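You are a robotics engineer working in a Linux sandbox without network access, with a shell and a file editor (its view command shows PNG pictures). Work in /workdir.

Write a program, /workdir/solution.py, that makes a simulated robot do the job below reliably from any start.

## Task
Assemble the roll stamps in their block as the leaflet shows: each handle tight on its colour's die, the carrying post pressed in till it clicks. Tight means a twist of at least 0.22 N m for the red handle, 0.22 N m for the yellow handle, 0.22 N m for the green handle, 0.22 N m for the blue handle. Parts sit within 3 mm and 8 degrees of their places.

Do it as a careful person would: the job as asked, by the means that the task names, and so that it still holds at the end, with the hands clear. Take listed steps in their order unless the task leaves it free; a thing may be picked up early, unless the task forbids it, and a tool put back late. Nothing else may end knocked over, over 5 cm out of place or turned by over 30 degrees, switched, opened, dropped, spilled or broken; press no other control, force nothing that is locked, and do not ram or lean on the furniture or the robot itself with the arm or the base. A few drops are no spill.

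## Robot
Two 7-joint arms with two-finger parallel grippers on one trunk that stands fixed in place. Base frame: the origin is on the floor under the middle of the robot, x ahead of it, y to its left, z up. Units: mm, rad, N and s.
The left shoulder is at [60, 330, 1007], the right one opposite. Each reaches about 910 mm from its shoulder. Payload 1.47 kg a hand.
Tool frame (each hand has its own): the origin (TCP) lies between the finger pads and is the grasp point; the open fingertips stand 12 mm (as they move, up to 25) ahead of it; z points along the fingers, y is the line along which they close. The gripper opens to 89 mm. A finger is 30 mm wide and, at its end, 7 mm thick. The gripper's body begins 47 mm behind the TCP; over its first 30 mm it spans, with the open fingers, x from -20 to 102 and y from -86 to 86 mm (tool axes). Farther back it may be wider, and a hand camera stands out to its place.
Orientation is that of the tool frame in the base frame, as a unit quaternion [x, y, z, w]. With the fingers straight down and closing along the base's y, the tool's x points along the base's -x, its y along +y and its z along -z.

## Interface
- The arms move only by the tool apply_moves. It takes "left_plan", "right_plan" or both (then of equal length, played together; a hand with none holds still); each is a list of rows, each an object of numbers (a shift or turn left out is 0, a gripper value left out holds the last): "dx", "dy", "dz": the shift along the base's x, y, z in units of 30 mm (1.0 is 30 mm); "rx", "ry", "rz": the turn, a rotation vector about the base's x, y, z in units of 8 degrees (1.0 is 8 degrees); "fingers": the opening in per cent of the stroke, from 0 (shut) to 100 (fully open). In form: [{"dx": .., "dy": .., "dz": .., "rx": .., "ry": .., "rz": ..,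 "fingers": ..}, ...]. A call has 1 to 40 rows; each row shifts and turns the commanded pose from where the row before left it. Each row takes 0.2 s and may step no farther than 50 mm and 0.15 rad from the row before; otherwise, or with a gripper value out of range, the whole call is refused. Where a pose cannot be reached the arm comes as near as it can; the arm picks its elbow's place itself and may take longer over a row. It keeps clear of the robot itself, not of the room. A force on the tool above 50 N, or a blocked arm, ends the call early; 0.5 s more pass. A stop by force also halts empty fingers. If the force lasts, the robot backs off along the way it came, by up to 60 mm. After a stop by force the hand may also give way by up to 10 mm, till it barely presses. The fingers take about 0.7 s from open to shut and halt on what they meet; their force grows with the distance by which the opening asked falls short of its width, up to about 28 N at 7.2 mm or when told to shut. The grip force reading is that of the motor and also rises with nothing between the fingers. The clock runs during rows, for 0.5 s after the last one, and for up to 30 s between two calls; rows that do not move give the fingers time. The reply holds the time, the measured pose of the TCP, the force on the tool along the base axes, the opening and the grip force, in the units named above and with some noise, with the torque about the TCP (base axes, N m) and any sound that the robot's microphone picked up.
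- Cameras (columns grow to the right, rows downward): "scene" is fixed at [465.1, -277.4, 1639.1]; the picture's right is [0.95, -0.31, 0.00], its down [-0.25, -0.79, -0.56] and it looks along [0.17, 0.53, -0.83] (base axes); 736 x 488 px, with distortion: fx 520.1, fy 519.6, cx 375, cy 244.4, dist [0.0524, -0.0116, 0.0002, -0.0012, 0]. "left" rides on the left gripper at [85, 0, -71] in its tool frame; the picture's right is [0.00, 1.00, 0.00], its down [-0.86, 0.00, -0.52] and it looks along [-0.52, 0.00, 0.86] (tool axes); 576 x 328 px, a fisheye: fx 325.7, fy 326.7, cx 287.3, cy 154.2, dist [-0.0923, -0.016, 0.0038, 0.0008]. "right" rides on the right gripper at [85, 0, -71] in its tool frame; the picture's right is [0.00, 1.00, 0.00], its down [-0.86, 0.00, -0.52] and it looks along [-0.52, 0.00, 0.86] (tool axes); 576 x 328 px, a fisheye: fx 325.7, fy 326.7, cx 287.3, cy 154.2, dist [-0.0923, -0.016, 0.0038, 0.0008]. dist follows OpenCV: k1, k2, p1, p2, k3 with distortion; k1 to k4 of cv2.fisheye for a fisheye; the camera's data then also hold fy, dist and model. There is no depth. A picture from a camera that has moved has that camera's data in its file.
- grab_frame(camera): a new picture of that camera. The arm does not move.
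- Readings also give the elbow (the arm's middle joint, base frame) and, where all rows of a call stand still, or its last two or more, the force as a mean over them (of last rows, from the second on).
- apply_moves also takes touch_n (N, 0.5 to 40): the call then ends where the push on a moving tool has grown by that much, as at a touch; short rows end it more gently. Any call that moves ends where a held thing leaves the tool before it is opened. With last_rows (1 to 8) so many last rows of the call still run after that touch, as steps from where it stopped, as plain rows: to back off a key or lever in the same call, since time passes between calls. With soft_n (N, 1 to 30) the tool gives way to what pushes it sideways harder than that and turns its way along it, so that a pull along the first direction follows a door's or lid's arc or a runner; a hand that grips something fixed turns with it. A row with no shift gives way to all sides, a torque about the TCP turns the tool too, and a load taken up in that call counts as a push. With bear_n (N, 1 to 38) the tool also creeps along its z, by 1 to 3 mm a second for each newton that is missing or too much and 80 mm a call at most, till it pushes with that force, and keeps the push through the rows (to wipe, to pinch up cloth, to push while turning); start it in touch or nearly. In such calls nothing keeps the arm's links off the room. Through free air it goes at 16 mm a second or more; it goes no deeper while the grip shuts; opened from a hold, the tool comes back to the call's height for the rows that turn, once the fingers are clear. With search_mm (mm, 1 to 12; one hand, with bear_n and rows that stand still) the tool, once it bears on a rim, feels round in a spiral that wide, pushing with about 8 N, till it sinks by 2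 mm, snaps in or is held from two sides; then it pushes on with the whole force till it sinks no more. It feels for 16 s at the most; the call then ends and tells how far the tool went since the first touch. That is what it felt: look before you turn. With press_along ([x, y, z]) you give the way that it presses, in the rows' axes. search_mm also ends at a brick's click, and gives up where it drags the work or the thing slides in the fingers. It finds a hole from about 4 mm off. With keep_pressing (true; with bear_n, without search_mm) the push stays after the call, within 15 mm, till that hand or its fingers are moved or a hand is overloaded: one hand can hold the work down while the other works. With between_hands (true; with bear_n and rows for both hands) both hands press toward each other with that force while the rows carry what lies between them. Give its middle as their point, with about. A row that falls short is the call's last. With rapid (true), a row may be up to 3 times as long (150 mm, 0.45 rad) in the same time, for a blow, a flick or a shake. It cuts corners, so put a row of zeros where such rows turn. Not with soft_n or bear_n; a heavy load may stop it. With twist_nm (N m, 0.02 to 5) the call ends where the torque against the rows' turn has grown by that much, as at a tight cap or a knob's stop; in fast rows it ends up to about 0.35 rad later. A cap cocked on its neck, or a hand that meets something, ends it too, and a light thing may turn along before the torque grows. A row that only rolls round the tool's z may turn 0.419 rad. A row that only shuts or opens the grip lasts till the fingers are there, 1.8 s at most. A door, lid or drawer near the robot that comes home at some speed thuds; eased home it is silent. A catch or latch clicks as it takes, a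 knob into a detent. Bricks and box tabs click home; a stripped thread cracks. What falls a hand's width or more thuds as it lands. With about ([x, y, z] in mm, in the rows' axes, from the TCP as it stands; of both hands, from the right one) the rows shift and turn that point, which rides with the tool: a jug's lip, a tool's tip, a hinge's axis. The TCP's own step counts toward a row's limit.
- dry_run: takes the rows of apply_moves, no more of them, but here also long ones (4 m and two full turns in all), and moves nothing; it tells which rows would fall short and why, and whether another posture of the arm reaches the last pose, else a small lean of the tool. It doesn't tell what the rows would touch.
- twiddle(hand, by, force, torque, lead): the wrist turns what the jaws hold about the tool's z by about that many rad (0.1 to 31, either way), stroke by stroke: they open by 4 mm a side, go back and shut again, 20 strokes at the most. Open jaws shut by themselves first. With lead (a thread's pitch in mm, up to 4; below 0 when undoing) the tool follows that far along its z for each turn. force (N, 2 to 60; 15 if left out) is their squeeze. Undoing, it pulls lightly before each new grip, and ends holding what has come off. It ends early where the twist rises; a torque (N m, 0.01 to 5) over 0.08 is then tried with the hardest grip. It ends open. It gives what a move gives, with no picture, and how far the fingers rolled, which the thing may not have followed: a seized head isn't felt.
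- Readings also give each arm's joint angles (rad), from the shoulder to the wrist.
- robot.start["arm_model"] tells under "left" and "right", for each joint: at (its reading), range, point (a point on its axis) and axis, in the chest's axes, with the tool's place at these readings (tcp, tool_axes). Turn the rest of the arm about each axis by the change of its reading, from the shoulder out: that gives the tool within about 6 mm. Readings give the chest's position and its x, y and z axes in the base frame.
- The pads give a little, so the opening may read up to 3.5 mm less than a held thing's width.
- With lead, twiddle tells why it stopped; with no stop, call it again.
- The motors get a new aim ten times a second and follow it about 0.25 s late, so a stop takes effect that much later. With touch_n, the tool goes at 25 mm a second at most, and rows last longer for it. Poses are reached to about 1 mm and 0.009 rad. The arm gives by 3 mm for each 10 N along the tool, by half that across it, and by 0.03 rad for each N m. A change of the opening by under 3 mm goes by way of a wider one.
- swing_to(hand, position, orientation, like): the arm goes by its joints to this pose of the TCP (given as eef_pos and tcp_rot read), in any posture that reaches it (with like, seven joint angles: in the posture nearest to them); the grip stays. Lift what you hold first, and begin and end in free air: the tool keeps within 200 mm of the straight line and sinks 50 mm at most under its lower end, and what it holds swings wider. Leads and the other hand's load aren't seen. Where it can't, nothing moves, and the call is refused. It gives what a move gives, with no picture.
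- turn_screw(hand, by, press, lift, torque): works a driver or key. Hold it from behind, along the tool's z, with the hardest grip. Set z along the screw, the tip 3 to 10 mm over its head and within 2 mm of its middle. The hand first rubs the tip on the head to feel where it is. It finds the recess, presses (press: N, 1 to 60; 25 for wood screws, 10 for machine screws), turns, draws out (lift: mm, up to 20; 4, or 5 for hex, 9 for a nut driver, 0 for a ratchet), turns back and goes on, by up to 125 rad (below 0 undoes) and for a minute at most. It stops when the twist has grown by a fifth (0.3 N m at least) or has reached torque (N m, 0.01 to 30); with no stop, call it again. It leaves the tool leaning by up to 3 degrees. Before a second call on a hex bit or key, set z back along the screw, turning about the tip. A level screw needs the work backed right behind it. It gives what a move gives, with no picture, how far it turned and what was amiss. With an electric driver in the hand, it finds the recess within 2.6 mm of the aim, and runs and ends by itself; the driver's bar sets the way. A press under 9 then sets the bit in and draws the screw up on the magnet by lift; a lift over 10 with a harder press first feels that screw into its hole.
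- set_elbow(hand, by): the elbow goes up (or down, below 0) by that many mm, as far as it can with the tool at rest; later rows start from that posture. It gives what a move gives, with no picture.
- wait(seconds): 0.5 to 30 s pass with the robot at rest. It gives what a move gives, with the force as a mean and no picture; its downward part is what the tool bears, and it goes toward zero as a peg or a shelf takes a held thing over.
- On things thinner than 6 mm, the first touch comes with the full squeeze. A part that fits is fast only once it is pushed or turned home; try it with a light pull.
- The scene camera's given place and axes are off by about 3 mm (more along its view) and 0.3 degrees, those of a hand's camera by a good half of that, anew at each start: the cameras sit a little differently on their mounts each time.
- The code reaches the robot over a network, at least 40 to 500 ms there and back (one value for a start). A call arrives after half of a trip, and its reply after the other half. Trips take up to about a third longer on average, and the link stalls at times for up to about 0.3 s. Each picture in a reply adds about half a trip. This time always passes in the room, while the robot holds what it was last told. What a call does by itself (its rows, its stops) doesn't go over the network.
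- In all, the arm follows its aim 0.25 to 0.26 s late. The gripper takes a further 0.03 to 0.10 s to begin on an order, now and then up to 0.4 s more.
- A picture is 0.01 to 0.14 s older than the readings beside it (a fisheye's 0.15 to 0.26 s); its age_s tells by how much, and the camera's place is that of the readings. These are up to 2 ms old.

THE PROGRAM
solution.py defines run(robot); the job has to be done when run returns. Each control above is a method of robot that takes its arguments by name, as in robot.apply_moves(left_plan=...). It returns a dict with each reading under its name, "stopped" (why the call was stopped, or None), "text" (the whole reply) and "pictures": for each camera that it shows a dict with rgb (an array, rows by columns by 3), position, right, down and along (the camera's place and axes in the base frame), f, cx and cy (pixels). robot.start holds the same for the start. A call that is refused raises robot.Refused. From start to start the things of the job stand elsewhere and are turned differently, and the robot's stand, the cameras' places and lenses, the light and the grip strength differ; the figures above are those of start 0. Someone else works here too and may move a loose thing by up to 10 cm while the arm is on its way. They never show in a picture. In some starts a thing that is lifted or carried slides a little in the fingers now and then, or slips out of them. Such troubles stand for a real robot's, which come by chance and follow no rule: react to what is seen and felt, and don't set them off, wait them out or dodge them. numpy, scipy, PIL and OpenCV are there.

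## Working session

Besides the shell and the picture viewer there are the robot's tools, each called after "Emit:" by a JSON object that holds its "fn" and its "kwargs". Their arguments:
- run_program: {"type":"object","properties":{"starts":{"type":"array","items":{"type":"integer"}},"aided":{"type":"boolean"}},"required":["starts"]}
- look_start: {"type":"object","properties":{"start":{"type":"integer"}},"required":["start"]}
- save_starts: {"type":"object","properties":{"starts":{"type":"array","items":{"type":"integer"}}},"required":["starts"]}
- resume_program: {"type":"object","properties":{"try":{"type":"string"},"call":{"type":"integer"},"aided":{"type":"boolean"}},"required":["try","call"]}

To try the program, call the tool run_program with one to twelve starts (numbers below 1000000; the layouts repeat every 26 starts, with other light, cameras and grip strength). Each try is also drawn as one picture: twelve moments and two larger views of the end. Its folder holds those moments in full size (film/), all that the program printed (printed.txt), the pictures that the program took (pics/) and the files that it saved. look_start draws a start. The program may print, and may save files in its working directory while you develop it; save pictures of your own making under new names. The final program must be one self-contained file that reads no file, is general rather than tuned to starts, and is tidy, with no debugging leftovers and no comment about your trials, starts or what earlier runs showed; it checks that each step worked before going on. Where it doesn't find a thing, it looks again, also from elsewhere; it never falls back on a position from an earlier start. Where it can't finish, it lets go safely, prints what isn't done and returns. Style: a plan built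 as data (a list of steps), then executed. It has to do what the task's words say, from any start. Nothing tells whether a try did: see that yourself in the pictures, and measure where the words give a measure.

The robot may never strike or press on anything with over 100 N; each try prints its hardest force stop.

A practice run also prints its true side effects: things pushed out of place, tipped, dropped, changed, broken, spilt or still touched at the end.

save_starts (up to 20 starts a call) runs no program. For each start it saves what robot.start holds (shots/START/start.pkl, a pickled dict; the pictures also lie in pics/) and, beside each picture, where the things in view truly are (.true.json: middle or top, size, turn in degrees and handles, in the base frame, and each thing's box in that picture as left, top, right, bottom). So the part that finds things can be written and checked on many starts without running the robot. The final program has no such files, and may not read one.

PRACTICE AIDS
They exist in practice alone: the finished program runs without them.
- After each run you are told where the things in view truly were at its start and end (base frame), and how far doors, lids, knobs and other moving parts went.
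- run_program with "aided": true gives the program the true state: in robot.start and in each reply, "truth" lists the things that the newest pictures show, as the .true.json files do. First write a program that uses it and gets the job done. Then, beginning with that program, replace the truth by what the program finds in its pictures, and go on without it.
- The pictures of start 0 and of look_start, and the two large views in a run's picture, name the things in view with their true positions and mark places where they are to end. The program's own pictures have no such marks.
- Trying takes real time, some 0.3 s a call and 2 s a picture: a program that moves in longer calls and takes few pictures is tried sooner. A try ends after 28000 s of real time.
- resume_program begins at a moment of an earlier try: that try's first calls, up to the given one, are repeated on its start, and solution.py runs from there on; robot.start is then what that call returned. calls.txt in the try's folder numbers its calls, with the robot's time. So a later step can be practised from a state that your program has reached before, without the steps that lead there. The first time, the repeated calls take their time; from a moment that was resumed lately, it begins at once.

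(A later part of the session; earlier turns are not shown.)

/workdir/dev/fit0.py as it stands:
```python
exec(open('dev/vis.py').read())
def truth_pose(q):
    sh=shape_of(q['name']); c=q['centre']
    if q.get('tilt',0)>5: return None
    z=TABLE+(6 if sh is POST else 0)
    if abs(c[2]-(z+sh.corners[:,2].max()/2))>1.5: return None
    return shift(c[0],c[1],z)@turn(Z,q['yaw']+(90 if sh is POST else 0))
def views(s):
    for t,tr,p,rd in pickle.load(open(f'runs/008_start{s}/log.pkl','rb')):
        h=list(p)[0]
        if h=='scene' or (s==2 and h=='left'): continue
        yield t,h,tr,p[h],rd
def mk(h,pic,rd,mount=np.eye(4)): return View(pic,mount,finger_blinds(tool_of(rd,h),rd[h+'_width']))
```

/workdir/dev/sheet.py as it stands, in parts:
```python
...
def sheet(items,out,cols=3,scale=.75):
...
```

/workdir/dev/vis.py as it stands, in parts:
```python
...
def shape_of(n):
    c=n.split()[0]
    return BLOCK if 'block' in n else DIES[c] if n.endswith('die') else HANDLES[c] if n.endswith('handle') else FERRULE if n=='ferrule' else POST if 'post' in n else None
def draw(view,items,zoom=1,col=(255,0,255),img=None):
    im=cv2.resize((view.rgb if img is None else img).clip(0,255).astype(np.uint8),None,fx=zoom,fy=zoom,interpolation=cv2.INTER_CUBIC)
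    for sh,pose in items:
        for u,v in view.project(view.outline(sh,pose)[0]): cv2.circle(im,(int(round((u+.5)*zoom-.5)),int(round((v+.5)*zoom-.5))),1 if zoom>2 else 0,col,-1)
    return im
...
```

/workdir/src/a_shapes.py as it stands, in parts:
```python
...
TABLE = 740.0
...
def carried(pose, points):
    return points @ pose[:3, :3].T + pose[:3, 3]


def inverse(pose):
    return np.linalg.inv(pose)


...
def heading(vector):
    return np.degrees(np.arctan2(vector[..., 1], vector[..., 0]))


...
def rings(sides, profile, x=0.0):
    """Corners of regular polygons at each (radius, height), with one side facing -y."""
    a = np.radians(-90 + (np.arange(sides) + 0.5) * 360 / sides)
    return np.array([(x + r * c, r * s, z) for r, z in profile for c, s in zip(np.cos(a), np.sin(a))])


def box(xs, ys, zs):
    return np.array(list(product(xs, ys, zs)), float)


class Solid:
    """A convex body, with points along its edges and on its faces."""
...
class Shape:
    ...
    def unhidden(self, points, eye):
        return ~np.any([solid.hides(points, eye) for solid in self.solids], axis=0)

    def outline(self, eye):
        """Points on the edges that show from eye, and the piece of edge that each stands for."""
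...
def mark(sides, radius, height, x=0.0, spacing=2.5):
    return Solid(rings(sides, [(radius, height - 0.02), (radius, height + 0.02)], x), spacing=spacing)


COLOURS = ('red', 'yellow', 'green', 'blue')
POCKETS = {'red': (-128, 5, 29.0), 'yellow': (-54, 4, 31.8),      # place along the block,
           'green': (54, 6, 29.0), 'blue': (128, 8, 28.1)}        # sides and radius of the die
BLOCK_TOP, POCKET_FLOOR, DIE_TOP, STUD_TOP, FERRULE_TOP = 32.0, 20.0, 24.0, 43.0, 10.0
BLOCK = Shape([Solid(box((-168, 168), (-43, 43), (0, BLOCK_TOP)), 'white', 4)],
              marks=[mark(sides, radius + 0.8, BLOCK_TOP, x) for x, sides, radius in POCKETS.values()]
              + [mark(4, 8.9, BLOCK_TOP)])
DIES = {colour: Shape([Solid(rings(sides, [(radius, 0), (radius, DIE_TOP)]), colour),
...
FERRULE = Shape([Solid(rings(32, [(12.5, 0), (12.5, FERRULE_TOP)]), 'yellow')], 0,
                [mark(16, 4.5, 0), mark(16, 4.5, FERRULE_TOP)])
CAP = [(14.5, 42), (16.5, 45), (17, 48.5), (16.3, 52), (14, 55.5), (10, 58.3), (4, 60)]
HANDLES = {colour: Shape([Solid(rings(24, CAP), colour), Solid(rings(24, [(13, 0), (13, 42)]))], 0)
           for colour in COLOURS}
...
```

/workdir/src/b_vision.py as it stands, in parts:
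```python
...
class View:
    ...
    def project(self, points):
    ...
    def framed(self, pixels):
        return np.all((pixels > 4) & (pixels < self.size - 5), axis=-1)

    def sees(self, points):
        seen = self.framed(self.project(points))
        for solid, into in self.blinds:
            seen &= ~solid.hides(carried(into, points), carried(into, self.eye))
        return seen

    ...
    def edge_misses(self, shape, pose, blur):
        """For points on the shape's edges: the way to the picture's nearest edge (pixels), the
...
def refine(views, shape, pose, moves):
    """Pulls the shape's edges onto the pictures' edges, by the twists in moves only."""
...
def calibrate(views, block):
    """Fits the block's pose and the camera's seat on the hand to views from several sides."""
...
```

View /tmp/a.png

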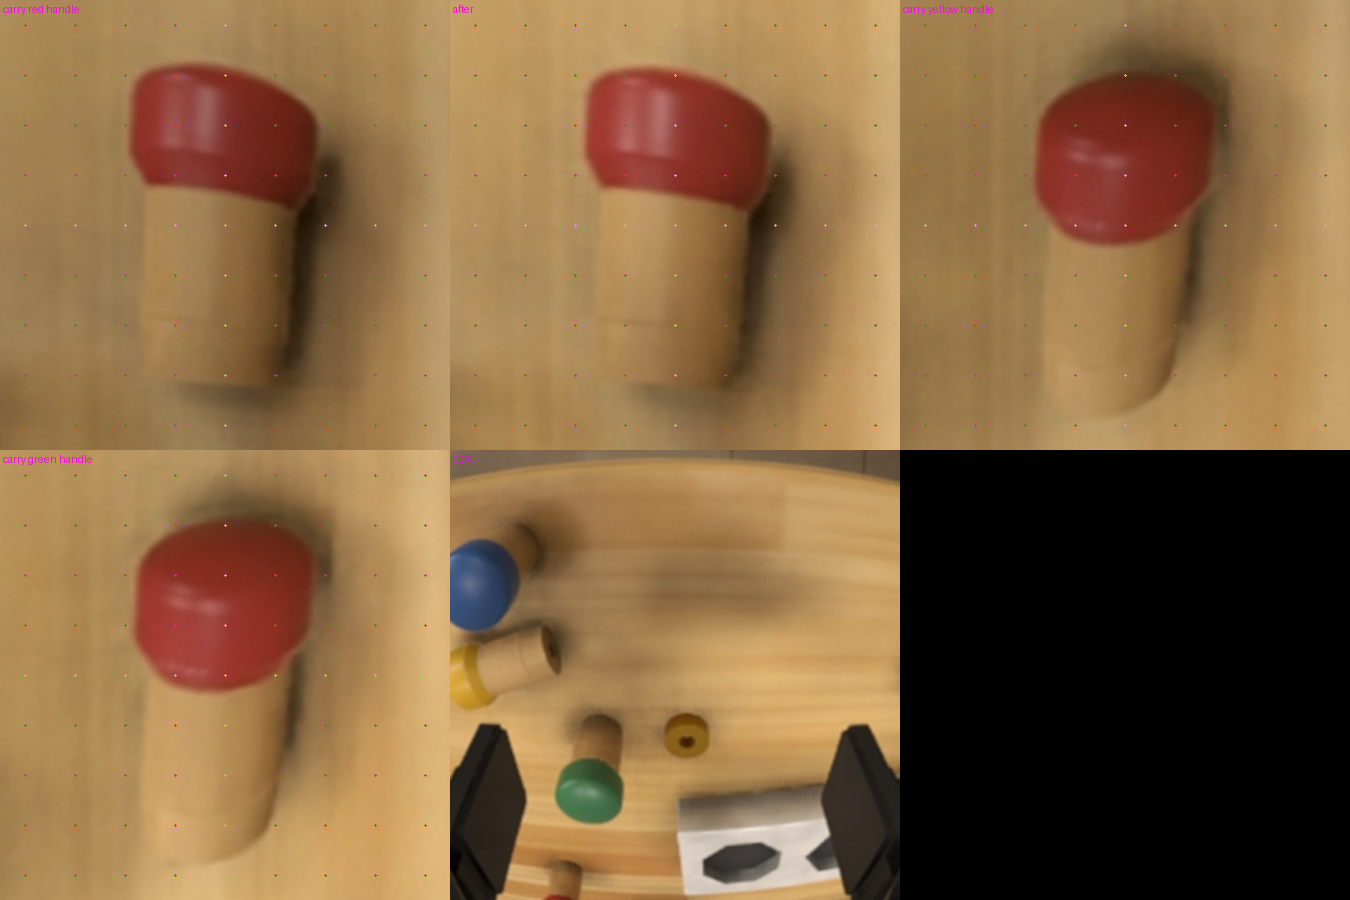

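```bash
cd /workdir; python3 - <<'E'
import re
s=open('src/a_shapes.py').read()
s=s.replace("CAP = [(14.5, 42), (16.5, 45), (17, 48.5), (16.3, 52), (14, 55.5), (10, 58.3), (4, 60)]","CAP = [(14.2, 36), (17, 42), (17, 52), (15.6, 55.6), (11, 58.3), (4, 60)]")
s=s.replace("rings(24, [(13, 0), (13, 42)])","rings(24, [(13, 0), (13.8, 12), (13.8, 36)])")
open('src/a_shapes.py','w').write(s)
E
cat > dev/cal1.py <<'E'
exec(open('dev/fit0.py').read())
res={}
for s in range(1,9):
    V=list(views(s))
    B=[q for _,_,tr,_,_ in V for q in tr if 'block' in q['name']][0]; P=truth_pose(B)
    for hand in('left','right'):
        vs=[]
        for t,h,tr,pic,rd in V:
            if h==hand and t.startswith(('survey','high','after')):
                v=mk(h,pic,rd)
                if v.outline(BLOCK,P)[3]>.35: vs.append(v)
        if len(vs)<3: continue
        vs=vs[:10]; b,m=calibrate(vs,P)
        r=np.concatenate([v.edge_misses(BLOCK,b,1)[1] for v in vs])
        print(s,hand,len(vs),'block',(b-P)[:2,3].round(2),round(heading(b[:3,0])-B['yaw'],2),'mount',m[:3,3].round(2),np.degrees(cv2.Rodrigues(m[:3,:3])[0].ravel()).round(2),'mad',np.median(abs(r)).round(2))
        res[s,hand]=(b,m)
pickle.dump(res,open('dev/cal.pkl','wb'))
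E
time python3 dev/cal1.py 2>&1 | cut -c1-200
```

```text
1 left 10 block [-0.6   2.76] -0.11 mount [-1.53  0.81  0.1 ] [ 0.06  0.12 -0.12] mad 0.49
1 right 7 block [1.66 0.62] -0.42 mount [-0.14  1.72 -2.24] [ 0.46 -0.22  0.26] mad 0.4
2 right 3 block [0.07 2.99] -0.7 mount [ 0.2  -0.07 -3.11] [-0.12 -0.25  0.4 ] mad 0.47
3 left 10 block [1.37 0.23] -0.22 mount [-2.09  1.72  2.71] [ 0.17  0.18 -0.16] mad 0.45
3 right 5 block [ 2.65 -0.48] -0.64 mount [-0.07  0.16 -0.62] [ 0.33 -0.03 -0.06] mad 0.37
4 left 10 block [ 3.95 -1.57] -0.19 mount [-0.08  0.03 -0.02] [ 0.07 -0.08 -0.03] mad 0.25
4 right 7 block [0.74 2.43] -0.06 mount [-0.15  1.98 -1.63] [ 0.05 -0.08 -0.07] mad 0.38
5 left 10 block [ 1.58 -1.56] -0.01 mount [0.11 1.69 1.22] [ 0.18 -0.01  0.16] mad 0.41
5 right 3 block [1.51 1.97] -0.02 mount [-0.03  0.07 -3.47] [ 0.06 -0.24  0.02] mad 0.39
6 left 10 block [1.31 0.84] 0.03 mount [ 1.42 -0.43  0.41] [ 0.26 -0.03  0.26] mad 0.42
6 right 5 block [2.53 3.45] -0.0 mount [-0.03  1.24 -3.23] [ 0.12 -0.11  0.19] mad 0.37
7 left 4 block [1.13 0.84] -0.47 mount [-0.07 -0.02  0.85] [-0.1   0.05 -0.03] mad 0.42
7 right 5 block [3.13 2.58] -0.45 mount [-0.09  0.48 -1.96] [ 0.01 -0.1  -0.06] mad 0.56
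8 left 10 block [ 0.29 -1.3 ] -0.04 mount [ 2.36 -1.99  3.4 ] [-0.01 -0.03  0.05] mad 0.43
8 right 3 block [-0.09  1.65] -0.1 mount [-0.11  0.07 -2.47] [ 0.03 -0.23  0.  ] mad 0.42
real	0m21.863s
user	0m21.290s
sys	0m0.619s
```

```bash
cd /workdir; cat > /tmp/a.py <<'E'
exec(open('dev/fit0.py').read())
acc={}; ex=[]
for s in (1,3,4,6,8):
    V=list(views(s))
    B=[q for _,_,tr,_,_ in V for q in tr if 'block' in q['name']][0]; P=truth_pose(B)
    for t,h,tr,pic,rd in V:
        if not t.startswith(('survey','carry','after')): continue
        v=mk(h,pic,rd)
        if v.outline(BLOCK,P)[3]<.7: continue
        F=refine([v],BLOCK,refine([v],BLOCK,P,np.eye(6)),np.eye(6))
        pts,mis,w,rates=v.edge_misses(BLOCK,F,1.5); q=carried(inverse(F),pts); r=rates@F[:3,:3]
        if len(ex)<2 and t!='survey': ex.append(draw(v,[(BLOCK,F)],3)[:600,200:1600])
        for p,m,ww,rr in zip(q,mis,w,r):
            if ww<.05: continue
            if abs(p[0])>167.9 and abs(p[1])<42.9: key=('end',round(p[2]),np.sign(p[0])); n=np.array([np.sign(p[0]),0,0])
            elif abs(p[1])>42.9: 
                if 1<p[2]<31: continue
                key=('side',round(p[2]),np.sign(p[1])); n=np.array([0,np.sign(p[1]),0])
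            else:
                c=min([-128,-54,0,54,128],key=lambda c:abs(c-p[0])); d=p-[c,0,32]; sides={-128:5,-54:4,0:4,54:6,128:8}[c]
                k=round((heading(d)+90)/(360/sides))%sides; a=np.radians(-90+k*360/sides); n=np.array([np.cos(a),np.sin(a),0]); key=('pocket',c,k)
            acc.setdefault(key,[]).append(m/(rr@n))
for k in sorted(acc): print(k,len(acc[k]),np.percentile(acc[k],[25,50,75]).round(2))
sheet([('',e) for e in ex],'/tmp/a.png',1,1)
E
time python3 /tmp/a.py | sed 's/np.float64//' | cut -c1-200
```

```text
('end', 0, (-1.0)) 98 [-0.66 -0.26 -0.05]
('end', 0, (1.0)) 152 [0.19 0.61 0.92]
('end', 32, (-1.0)) 1148 [0.   0.13 0.47]
('end', 32, (1.0)) 281 [0.22 0.52 1.1 ]
('pocket', -128, 0) 1297 [-0.74 -0.55 -0.25]
('pocket', -128, 1) 1407 [-0.37 -0.21 -0.05]
('pocket', -128, 2) 882 [-0.12  0.19  0.45]
('pocket', -128, 3) 796 [-0.1   0.07  0.28]
('pocket', -128, 4) 752 [-1.3  -0.94 -0.49]
('pocket', -54, 0) 1673 [-0.66 -0.5  -0.2 ]
('pocket', -54, 1) 1103 [0.1  0.25 0.44]
('pocket', -54, 2) 979 [0.14 0.3  0.47]
('pocket', -54, 3) 1055 [-1.02 -0.8  -0.6 ]
('pocket', 0, 0) 465 [-0.8  -0.43 -0.11]
('pocket', 0, 1) 627 [-0.53 -0.21 -0.01]
('pocket', 0, 2) 285 [-0.03  0.21  0.45]
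('pocket', 0, 3) 335 [-0.21 -0.02  0.17]
('pocket', 54, 0) 1082 [-1.08 -0.93 -0.51]
('pocket', 54, 1) 600 [-1.46 -1.28 -0.78]
('pocket', 54, 2) 589 [-1.05 -0.81 -0.6 ]
('pocket', 54, 3) 617 [-0.09  0.29  0.47]
('pocket', 54, 4) 636 [0.21 0.52 0.79]
('pocket', 54, 5) 970 [-0.04  0.07  0.18]
('pocket', 128, 0) 234 [-0.36 -0.2  -0.01]
('pocket', 128, 1) 193 [-0.16 -0.03  0.09]
('pocket', 128, 2) 195 [-0.37 -0.07  0.1 ]
('pocket', 128, 3) 228 [-0.57 -0.1   0.16]
('pocket', 128, 4) 384 [-0.01  0.21  0.73]
('pocket', 128, 5) 459 [-0.13  0.36  0.68]
('pocket', 128, 6) 790 [-0.3  -0.07  0.14]
('pocket', 128, 7) 578 [-0.68 -0.41 -0.2 ]
('side', 0, (-1.0)) 2632 [-0.57  0.28  1.01]
('side', 0, (1.0)) 433 [-0.77 -0.36 -0.12]
('side', 32, (-1.0)) 3310 [0.04 0.26 0.43]
('side', 32, (1.0)) 3589 [-0.46 -0.22 -0.04]
real	0m18.541s
user	0m18.367s
sys	0m0.266s
```

View /tmp/a.png

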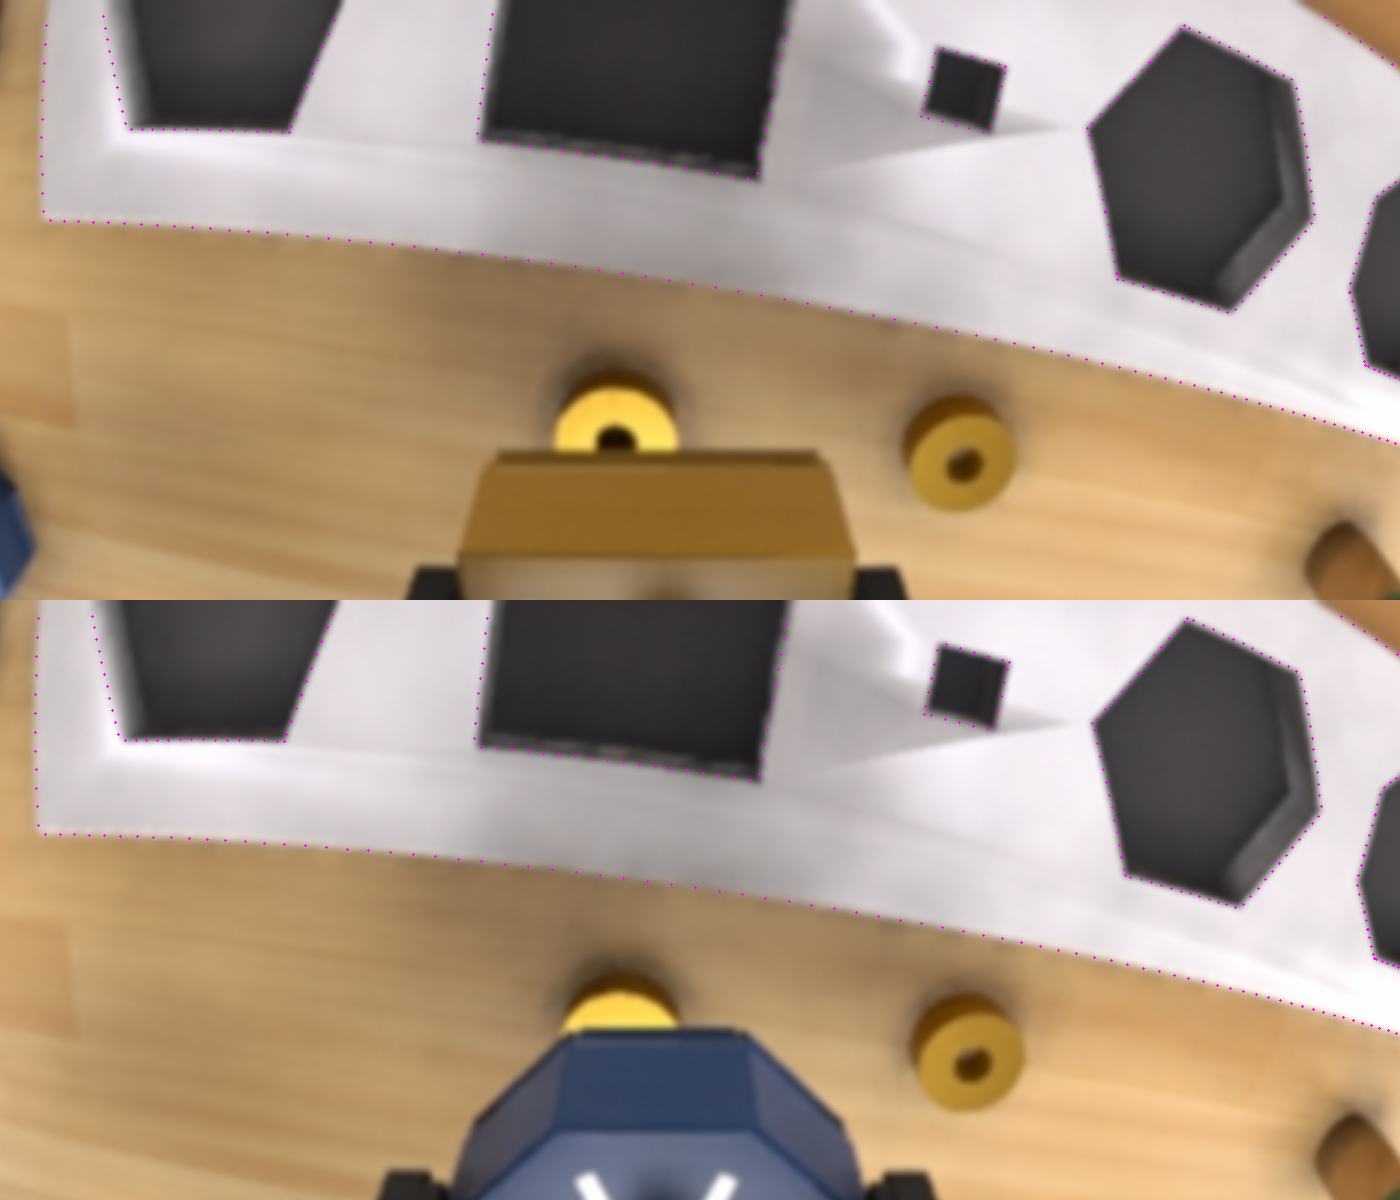

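```bash
cd /workdir; cat > /tmp/a.py <<'E'
exec(open('dev/fit0.py').read())
VS=[]
for s in (1,3,4,5,6,8):
    V=list(views(s))
    B=[q for _,_,tr,_,_ in V for q in tr if 'block' in q['name']][0]; P=truth_pose(B); n=0
    for t,h,tr,pic,rd in V:
        if not t.startswith(('survey','carry','after')): continue
        v=mk(h,pic,rd)
        if v.outline(BLOCK,P)[3]<.72 or n>7: continue
        v.support=None; v.colours=None; VS.append([v,P,s,h,t,P]); n+=1
print(len(VS))
pk=np.array([[-128,0,29.8],[-54,0,32.6],[0,0,8.9],[54,0,29.8],[128,0,28.9]]); SD=[5,4,4,6,8]; W=43
for it in range(7):
    Bk=Shape([Solid(box((-168,168),(-W,W),(0,32)),'white',4)],marks=[Solid(rings(n,[(r,31.98),(r,32.02)],x)+[0,y,0]) for (x,y,r),n in zip(pk,SD)])
    acc={}; allm=[]
    for e in VS:
        v=e[0]; F=e[1]=refine([v],Bk,e[1],np.eye(6))
        pts,mis,w,rates=v.edge_misses(Bk,F,1.5); q=carried(inverse(F),pts); r=rates@F[:3,:3]; allm+=list(mis[w>.05])
        for p,m,ww,rr in zip(q,mis,w,r):
            if ww<.05: continue
            if abs(p[0])>167.9 and abs(p[1])<W-.1: key=('end',round(p[2]),int(np.sign(p[0]))); n=np.array([np.sign(p[0]),0,0])
            elif abs(p[1])>W-.1: 
                if 1<p[2]<31: continue
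                key=('side',round(p[2]),int(np.sign(p[1]))); n=np.array([0,np.sign(p[1]),0])
            else:
                i=abs(pk[:,0]-p[0]).argmin(); d=p-[*pk[i,:2],32]; sides=SD[i]
                k=round((heading(d)+90)/(360/sides))%sides; a=np.radians(-90+k*360/sides); n=np.array([np.cos(a),np.sin(a),0]); key=('pocket',int(i),k)
            acc.setdefault(key,[]).append(m/(rr@n))
    M={k:np.median(a) for k,a in acc.items()}
    for i,n in enumerate(SD):
        a=np.radians(-90+np.arange(n)*360/n); A=np.c_[np.cos(a),np.sin(a),np.full(n,np.cos(np.pi/n))]
        pk[i]+=np.linalg.lstsq(A,[M['pocket',i,k] for k in range(n)],rcond=None)[0]
    W+=(M['side',32,1]+M['side',32,-1])/2
    sc=168/(168+(M['end',32,1]+M['end',32,-1])/2); pk[:,0]-=(M['end',32,1]-M['end',32,-1])/2; pk[:,1]-=(M['side',32,1]-M['side',32,-1])/2; pk*=sc; W*=sc
    print(it,np.median(np.abs(allm)).round(3),round(W,2),pk.round(2).tolist())
print({k:round(float(m),2) for k,m in M.items()})
for v,F,s,h,t,P in VS[::2]:
    D=inverse(v.camera)@P@inverse(F)@v.camera
    print(s,h,t[:12],v.eye.round(),D[:3,3].round(1),np.degrees(cv2.Rodrigues(D[:3,:3])[0].ravel()).round(2))
E
time python3 /tmp/a.py | sed 's/np.float64//' | cut -c1-900
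```

```text
30
0 0.229 42.85 [[-127.55, 0.35, 29.46], [-53.42, 0.36, 32.26], [-0.1, 0.26, 8.71], [53.18, 0.34, 29.38], [127.63, 0.21, 28.71]]
1 0.157 42.74 [[-127.41, 0.54, 29.37], [-53.37, 0.46, 32.2], [-0.17, 0.39, 8.7], [53.02, 0.48, 29.31], [127.44, 0.36, 28.66]]
2 0.143 42.68 [[-127.38, 0.61, 29.34], [-53.39, 0.52, 32.16], [-0.21, 0.41, 8.7], [52.95, 0.52, 29.27], [127.37, 0.41, 28.64]]
3 0.14 42.64 [[-127.38, 0.63, 29.32], [-53.41, 0.54, 32.14], [-0.25, 0.45, 8.69], [52.92, 0.54, 29.25], [127.31, 0.44, 28.62]]
4 0.14 42.61 [[-127.37, 0.65, 29.31], [-53.42, 0.55, 32.13], [-0.28, 0.46, 8.69], [52.89, 0.56, 29.24], [127.28, 0.46, 28.62]]
5 0.14 42.58 [[-127.37, 0.65, 29.3], [-53.44, 0.56, 32.11], [-0.3, 0.48, 8.68], [52.87, 0.57, 29.23], [127.25, 0.48, 28.61]]
6 0.142 42.56 [[-127.38, 0.66, 29.29], [-53.45, 0.56, 32.11], [-0.32, 0.48, 8.68], [52.87, 0.59, 29.22], [127.23, 0.5, 28.6]]
{('end', 0, -1): -1.0, ('side', 32, -1): -0.03, ('end', 32, -1): -0.02, ('side', 32, 1): -0.02, ('pocket', 0, 4): -0.11, ('pocket', 0, 3): 0.06, ('pocket', 0, 0): 0.07, ('pocket', 0, 1): -0.04, ('pocket', 0, 2): -0.0, ('pocket', 1, 3): -0.08, ('pocket', 1, 0): 0.06, ('pocket', 1, 1): -0.07, ('pocket', 1, 2): 0.07, ('pocket', 2, 3): -0.05, ('pocket', 2, 0): 0.04, ('pocket', 2, 1): -0.06, ('pocket', 2, 2): 0.06, ('pocket', 3, 0): -0.04, ('pocket', 3, 1): -0.0, ('pocket', 3, 5): -0.02, ('pocket', 3, 4): 0.04, ('pocket', 3, 2): 0.01, ('pocket', 3, 3): -0.02, ('side', 0, -1): -0.17, ('end', 32, 1): -0.0, ('pocket', 4, 4): -0.04, ('pocket', 4, 5): 0.13, ('pocket', 4, 6): 0.07, ('pocket', 4, 0): -0.06, ('pocket', 4, 7): -0.14, ('pocket', 4, 1): 0.06, ('pocket', 4, 2): 0.04, ('pocket', 4, 3): -0.12, ('end', 0, 1): -0.19, ('side', 0, 1): -0.17}
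1 left survey [ 678.  482. 1044.] [2.7 0.1 0.1] [-0.13 -0.09 -0.29]
1 right survey [ 658.  -19. 1044.] [-1.8 -3.8 -5. ] [-0.71  0.22 -0.08]
3 left survey [ 659.  234. 1047.] [-1.9 -0.6  2.2] [-0.66  0.34 -0.51]
3 left carry yellow [729. 236. 924.] [-1.2 -1.6  1.7] [-1.28  0.04 -0.51]
4 left survey [ 439.  287. 1090.] [ 0.9  0.8 -1. ] [0.2  0.32 0.06]
4 left survey [ 439.  287. 1090.] [ 1.1  0.9 -0.8] [0.2  0.28 0.06]
4 right survey [ 658.  -20. 1044.] [ 1.4 -1.7 -2.1] [-0.68 -0.06 -0.17]
4 left carry red ka [ 439.  287. 1083.] [ 0.8  0.2 -0.9] [0.16 0.3  0.03]
5 left survey [ 680.  479. 1046.] [-1.   0.3  0.8] [-0.46 -0.12  0.16]
5 right survey [ 656.  -20. 1042.] [-0.1 -3.5 -5.7] [-1.    0.03  0.06]
6 left survey [ 679.  482. 1044.] [ 2.4 -2.1 -0.1] [-0.32 -0.04  0.28]
6 left survey [ 662.  231. 1045.] [ 0.9 -4.7 -0.9] [-0.87  0.26  0.41]
6 right survey [ 840.  -41. 1044.] [  0.5  17.5 -12. ] [3.26 0.55 0.12]
8 left survey [ 678.  480. 1045.] [ 1.1 -4.1  2.7] [-0.63 -0.09 -0.05]
8 right survey [ 657.  -19. 1043.] [-2.2 -8.2 -8.6] [-1.72  0.51  0.  ]
real	0m29.016s
user	0m28.138s
sys	0m0.327s
```

```bash
cd /workdir; python3 - <<'E'
s=open('src/a_shapes.py').read()
s=s.replace("""POCKETS = {'red': (-128, 5, 29.0), 'yellow': (-54, 4, 31.8),      # place along the block,
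           'green': (54, 6, 29.0), 'blue': (128, 8, 28.1)}        # sides and radius of the die""","""POCKETS = {'red': (-127.5, 5, 29.0), 'yellow': (-53.2, 4, 31.8),    # place along the block,
           'green': (53.2, 6, 29.0), 'blue': (127.5, 8, 28.2)}      # sides and radius of the die""").replace("radius + 0.8","radius + 0.4").replace("mark(4, 8.9","mark(4, 8.7")
open('src/a_shapes.py','w').write(s)
E
cat > /tmp/a.py <<'E'
exec(open('dev/fit0.py').read())
C={}
def hsv(v):
    spots=v.project(box(np.arange(520,1000,8),np.arange(-300,600,8),[TABLE])); u,w=spots[v.framed(spots)].astype(int).T
    px=v.rgb[w,u]; ok=(px[:,1]>1.28*px[:,2])&(px[:,0]>1.05*px[:,1]); ref=np.median(px[ok],axis=0)
    return cv2.cvtColor((v.rgb*(np.array([.8,.63,.38])/ref)).astype(np.float32),cv2.COLOR_RGB2HSV),ref
rng=np.random.default_rng(0); refs=[]
for s in range(1,9):
    for i,(t,h,tr,pic,rd) in enumerate(views(s)):
        if not (t.startswith(('survey','high','low')) or i%7==0): continue
        v=mk(h,pic,rd); H,ref=hsv(v); refs.append(ref/ref[1])
        for q in tr:
            sh=shape_of(q['name'])
            if sh is None or truth_pose(q) is None: continue
            P=truth_pose(q)
            for so in sh.solids:
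                if not so.colour: continue
                sk=so.skin[sh.unhidden(so.skin,carried(inverse(P),v.eye))]; c=so.corners.mean(0); p=carried(P,c+.7*(sk-c))
                if not len(p): continue
                p=p[v.sees(p)]
                if len(p)<5: continue
                u,w=np.rint(v.project(p[rng.integers(len(p),size=25)])).astype(int).T
                C.setdefault(so.colour+('F' if sh is FERRULE else ''),[]).append(H[w,u])
        p=np.c_[rng.uniform(520,900,150),rng.uniform(-250,590,150),np.full(150,740)]
        far=np.all([np.linalg.norm(p[:,:2]-q['centre'][:2],axis=1)>(260 if q['size'][0]>300 else 70) for q in tr],axis=0)
        p=p[far]; p=p[v.sees(p)] if len(p) else p
        if len(p): u,w=np.rint(v.project(p)).astype(int).T; C.setdefault('table',[]).append(H[w,u])
print(np.percentile(refs,[1,50,99],axis=0).round(2))
ims=[]
for k in ('table','yellow','yellowF','red','brown','white','green','blue'):
    a=np.vstack(C[k]); hue=(a[:,0]+40)%360-40; lo,hi=(-30,80) if k not in('green','blue','white') else (-40,320)
    im=np.zeros((600,440,3),np.uint8)+255
    for j,(y,mx) in enumerate(((a[:,1],1),(a[:,2],1.3))):
        h2=np.histogram2d(1-y/mx,hue,[150,220],[[0,1],[lo,hi]])[0]; im[j*300:j*300+300]=cv2.resize((255-np.clip(np.log1p(h2)*90,0,255)).astype(np.uint8),(440,300),interpolation=cv2.INTER_NEAREST)[...,None]
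    for x in range(lo,hi,10 if hi==80 else 40): X_=int((x-lo)/(hi-lo)*440); im[:,X_]=(255,180,180); cv2.putText(im,str(x),(X_+1,298),0,.35,(255,0,0))
    for y in np.arange(.2,1,.2): im[int(300*(1-y))]=(180,180,255); im[int(600-300*y/1.3)]=(180,180,255)
    ims.append((k,im))
sheet(ims,'/tmp/a.png',4,.85)
E
time python3 /tmp/a.py
```

```text
Traceback (most recent call last):
  File "/tmp/a.py", line 25, in <module>
    far=np.all([np.linalg.norm(p[:,:2]-q['centre'][:2],axis=1)>(260 if q['size'][0]>300 else 70) for q in tr],axis=0)
                                                                       ~^^^^^^^^
KeyError: 'size'

real	0m1.976s
user	0m1.895s
sys	0m0.158s
```

View /tmp/a.png

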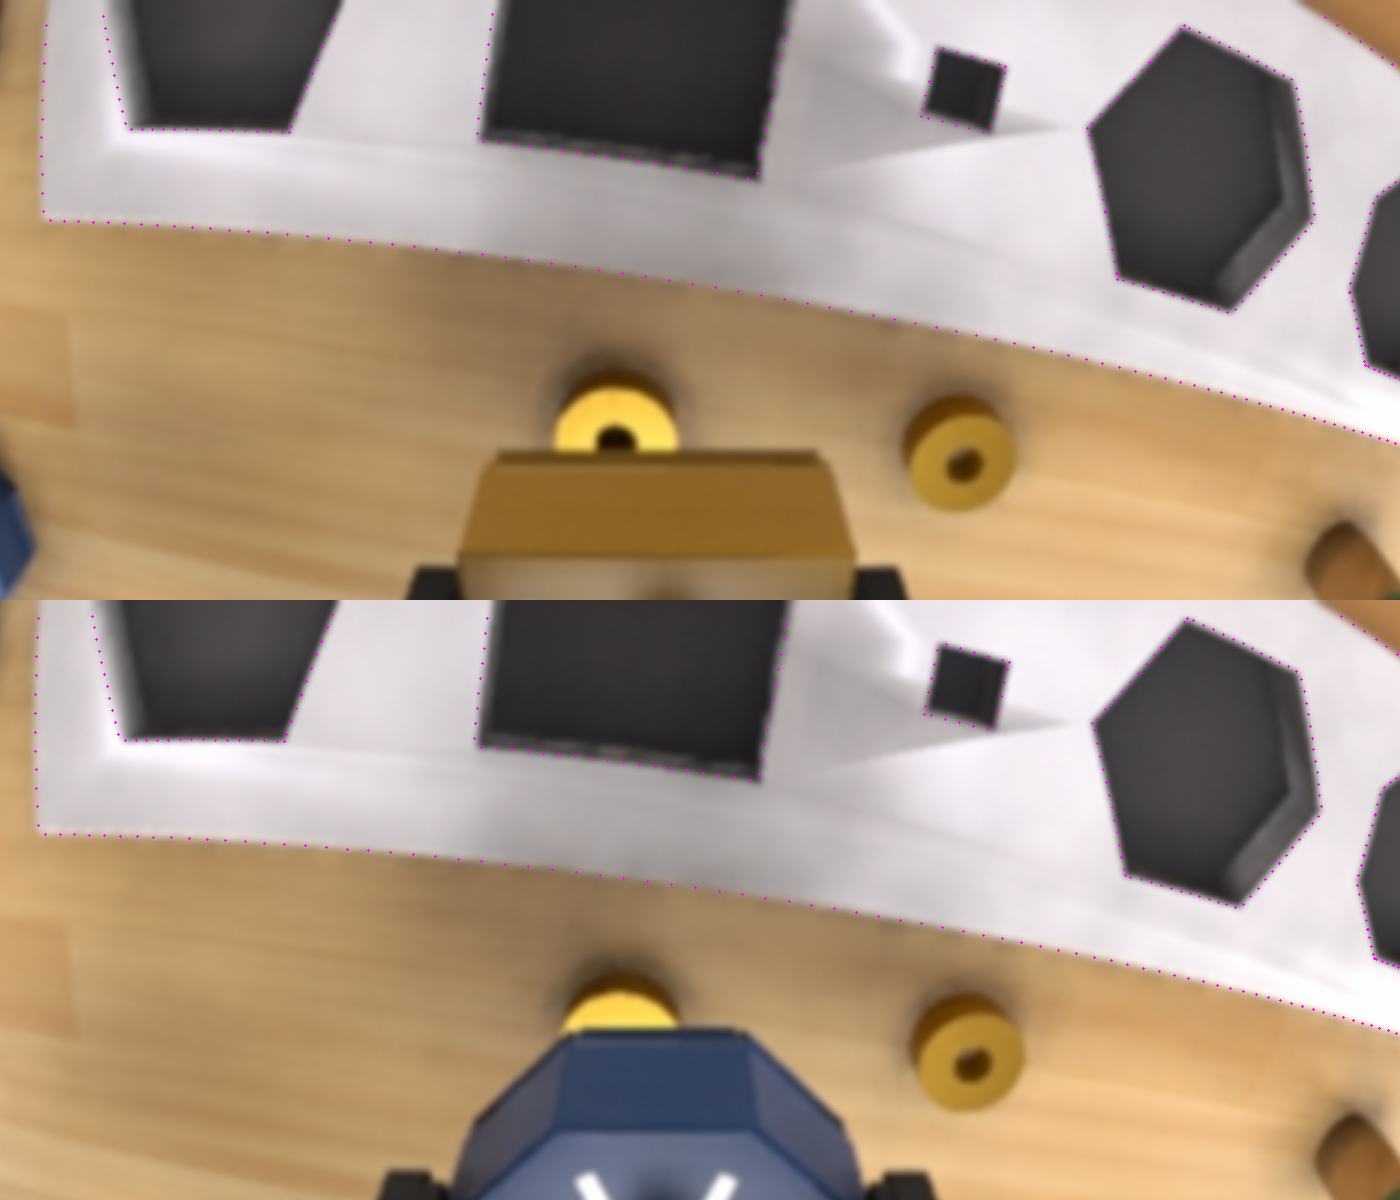

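```bash
cd /workdir; sed -i "s/if q\['size'\]\[0\]>300 else 70) for q in tr\]/if q.get('size',[999])[0]>300 else 70) for q in tr if 'centre' in q]/" /tmp/a.py; rm /tmp/a.png; time python3 /tmp/a.py
```

```text
[[1.17 1.   0.63]
 [1.23 1.   0.68]
 [1.32 1.   0.73]]
real	0m20.033s
user	0m19.244s
sys	0m0.426s
```

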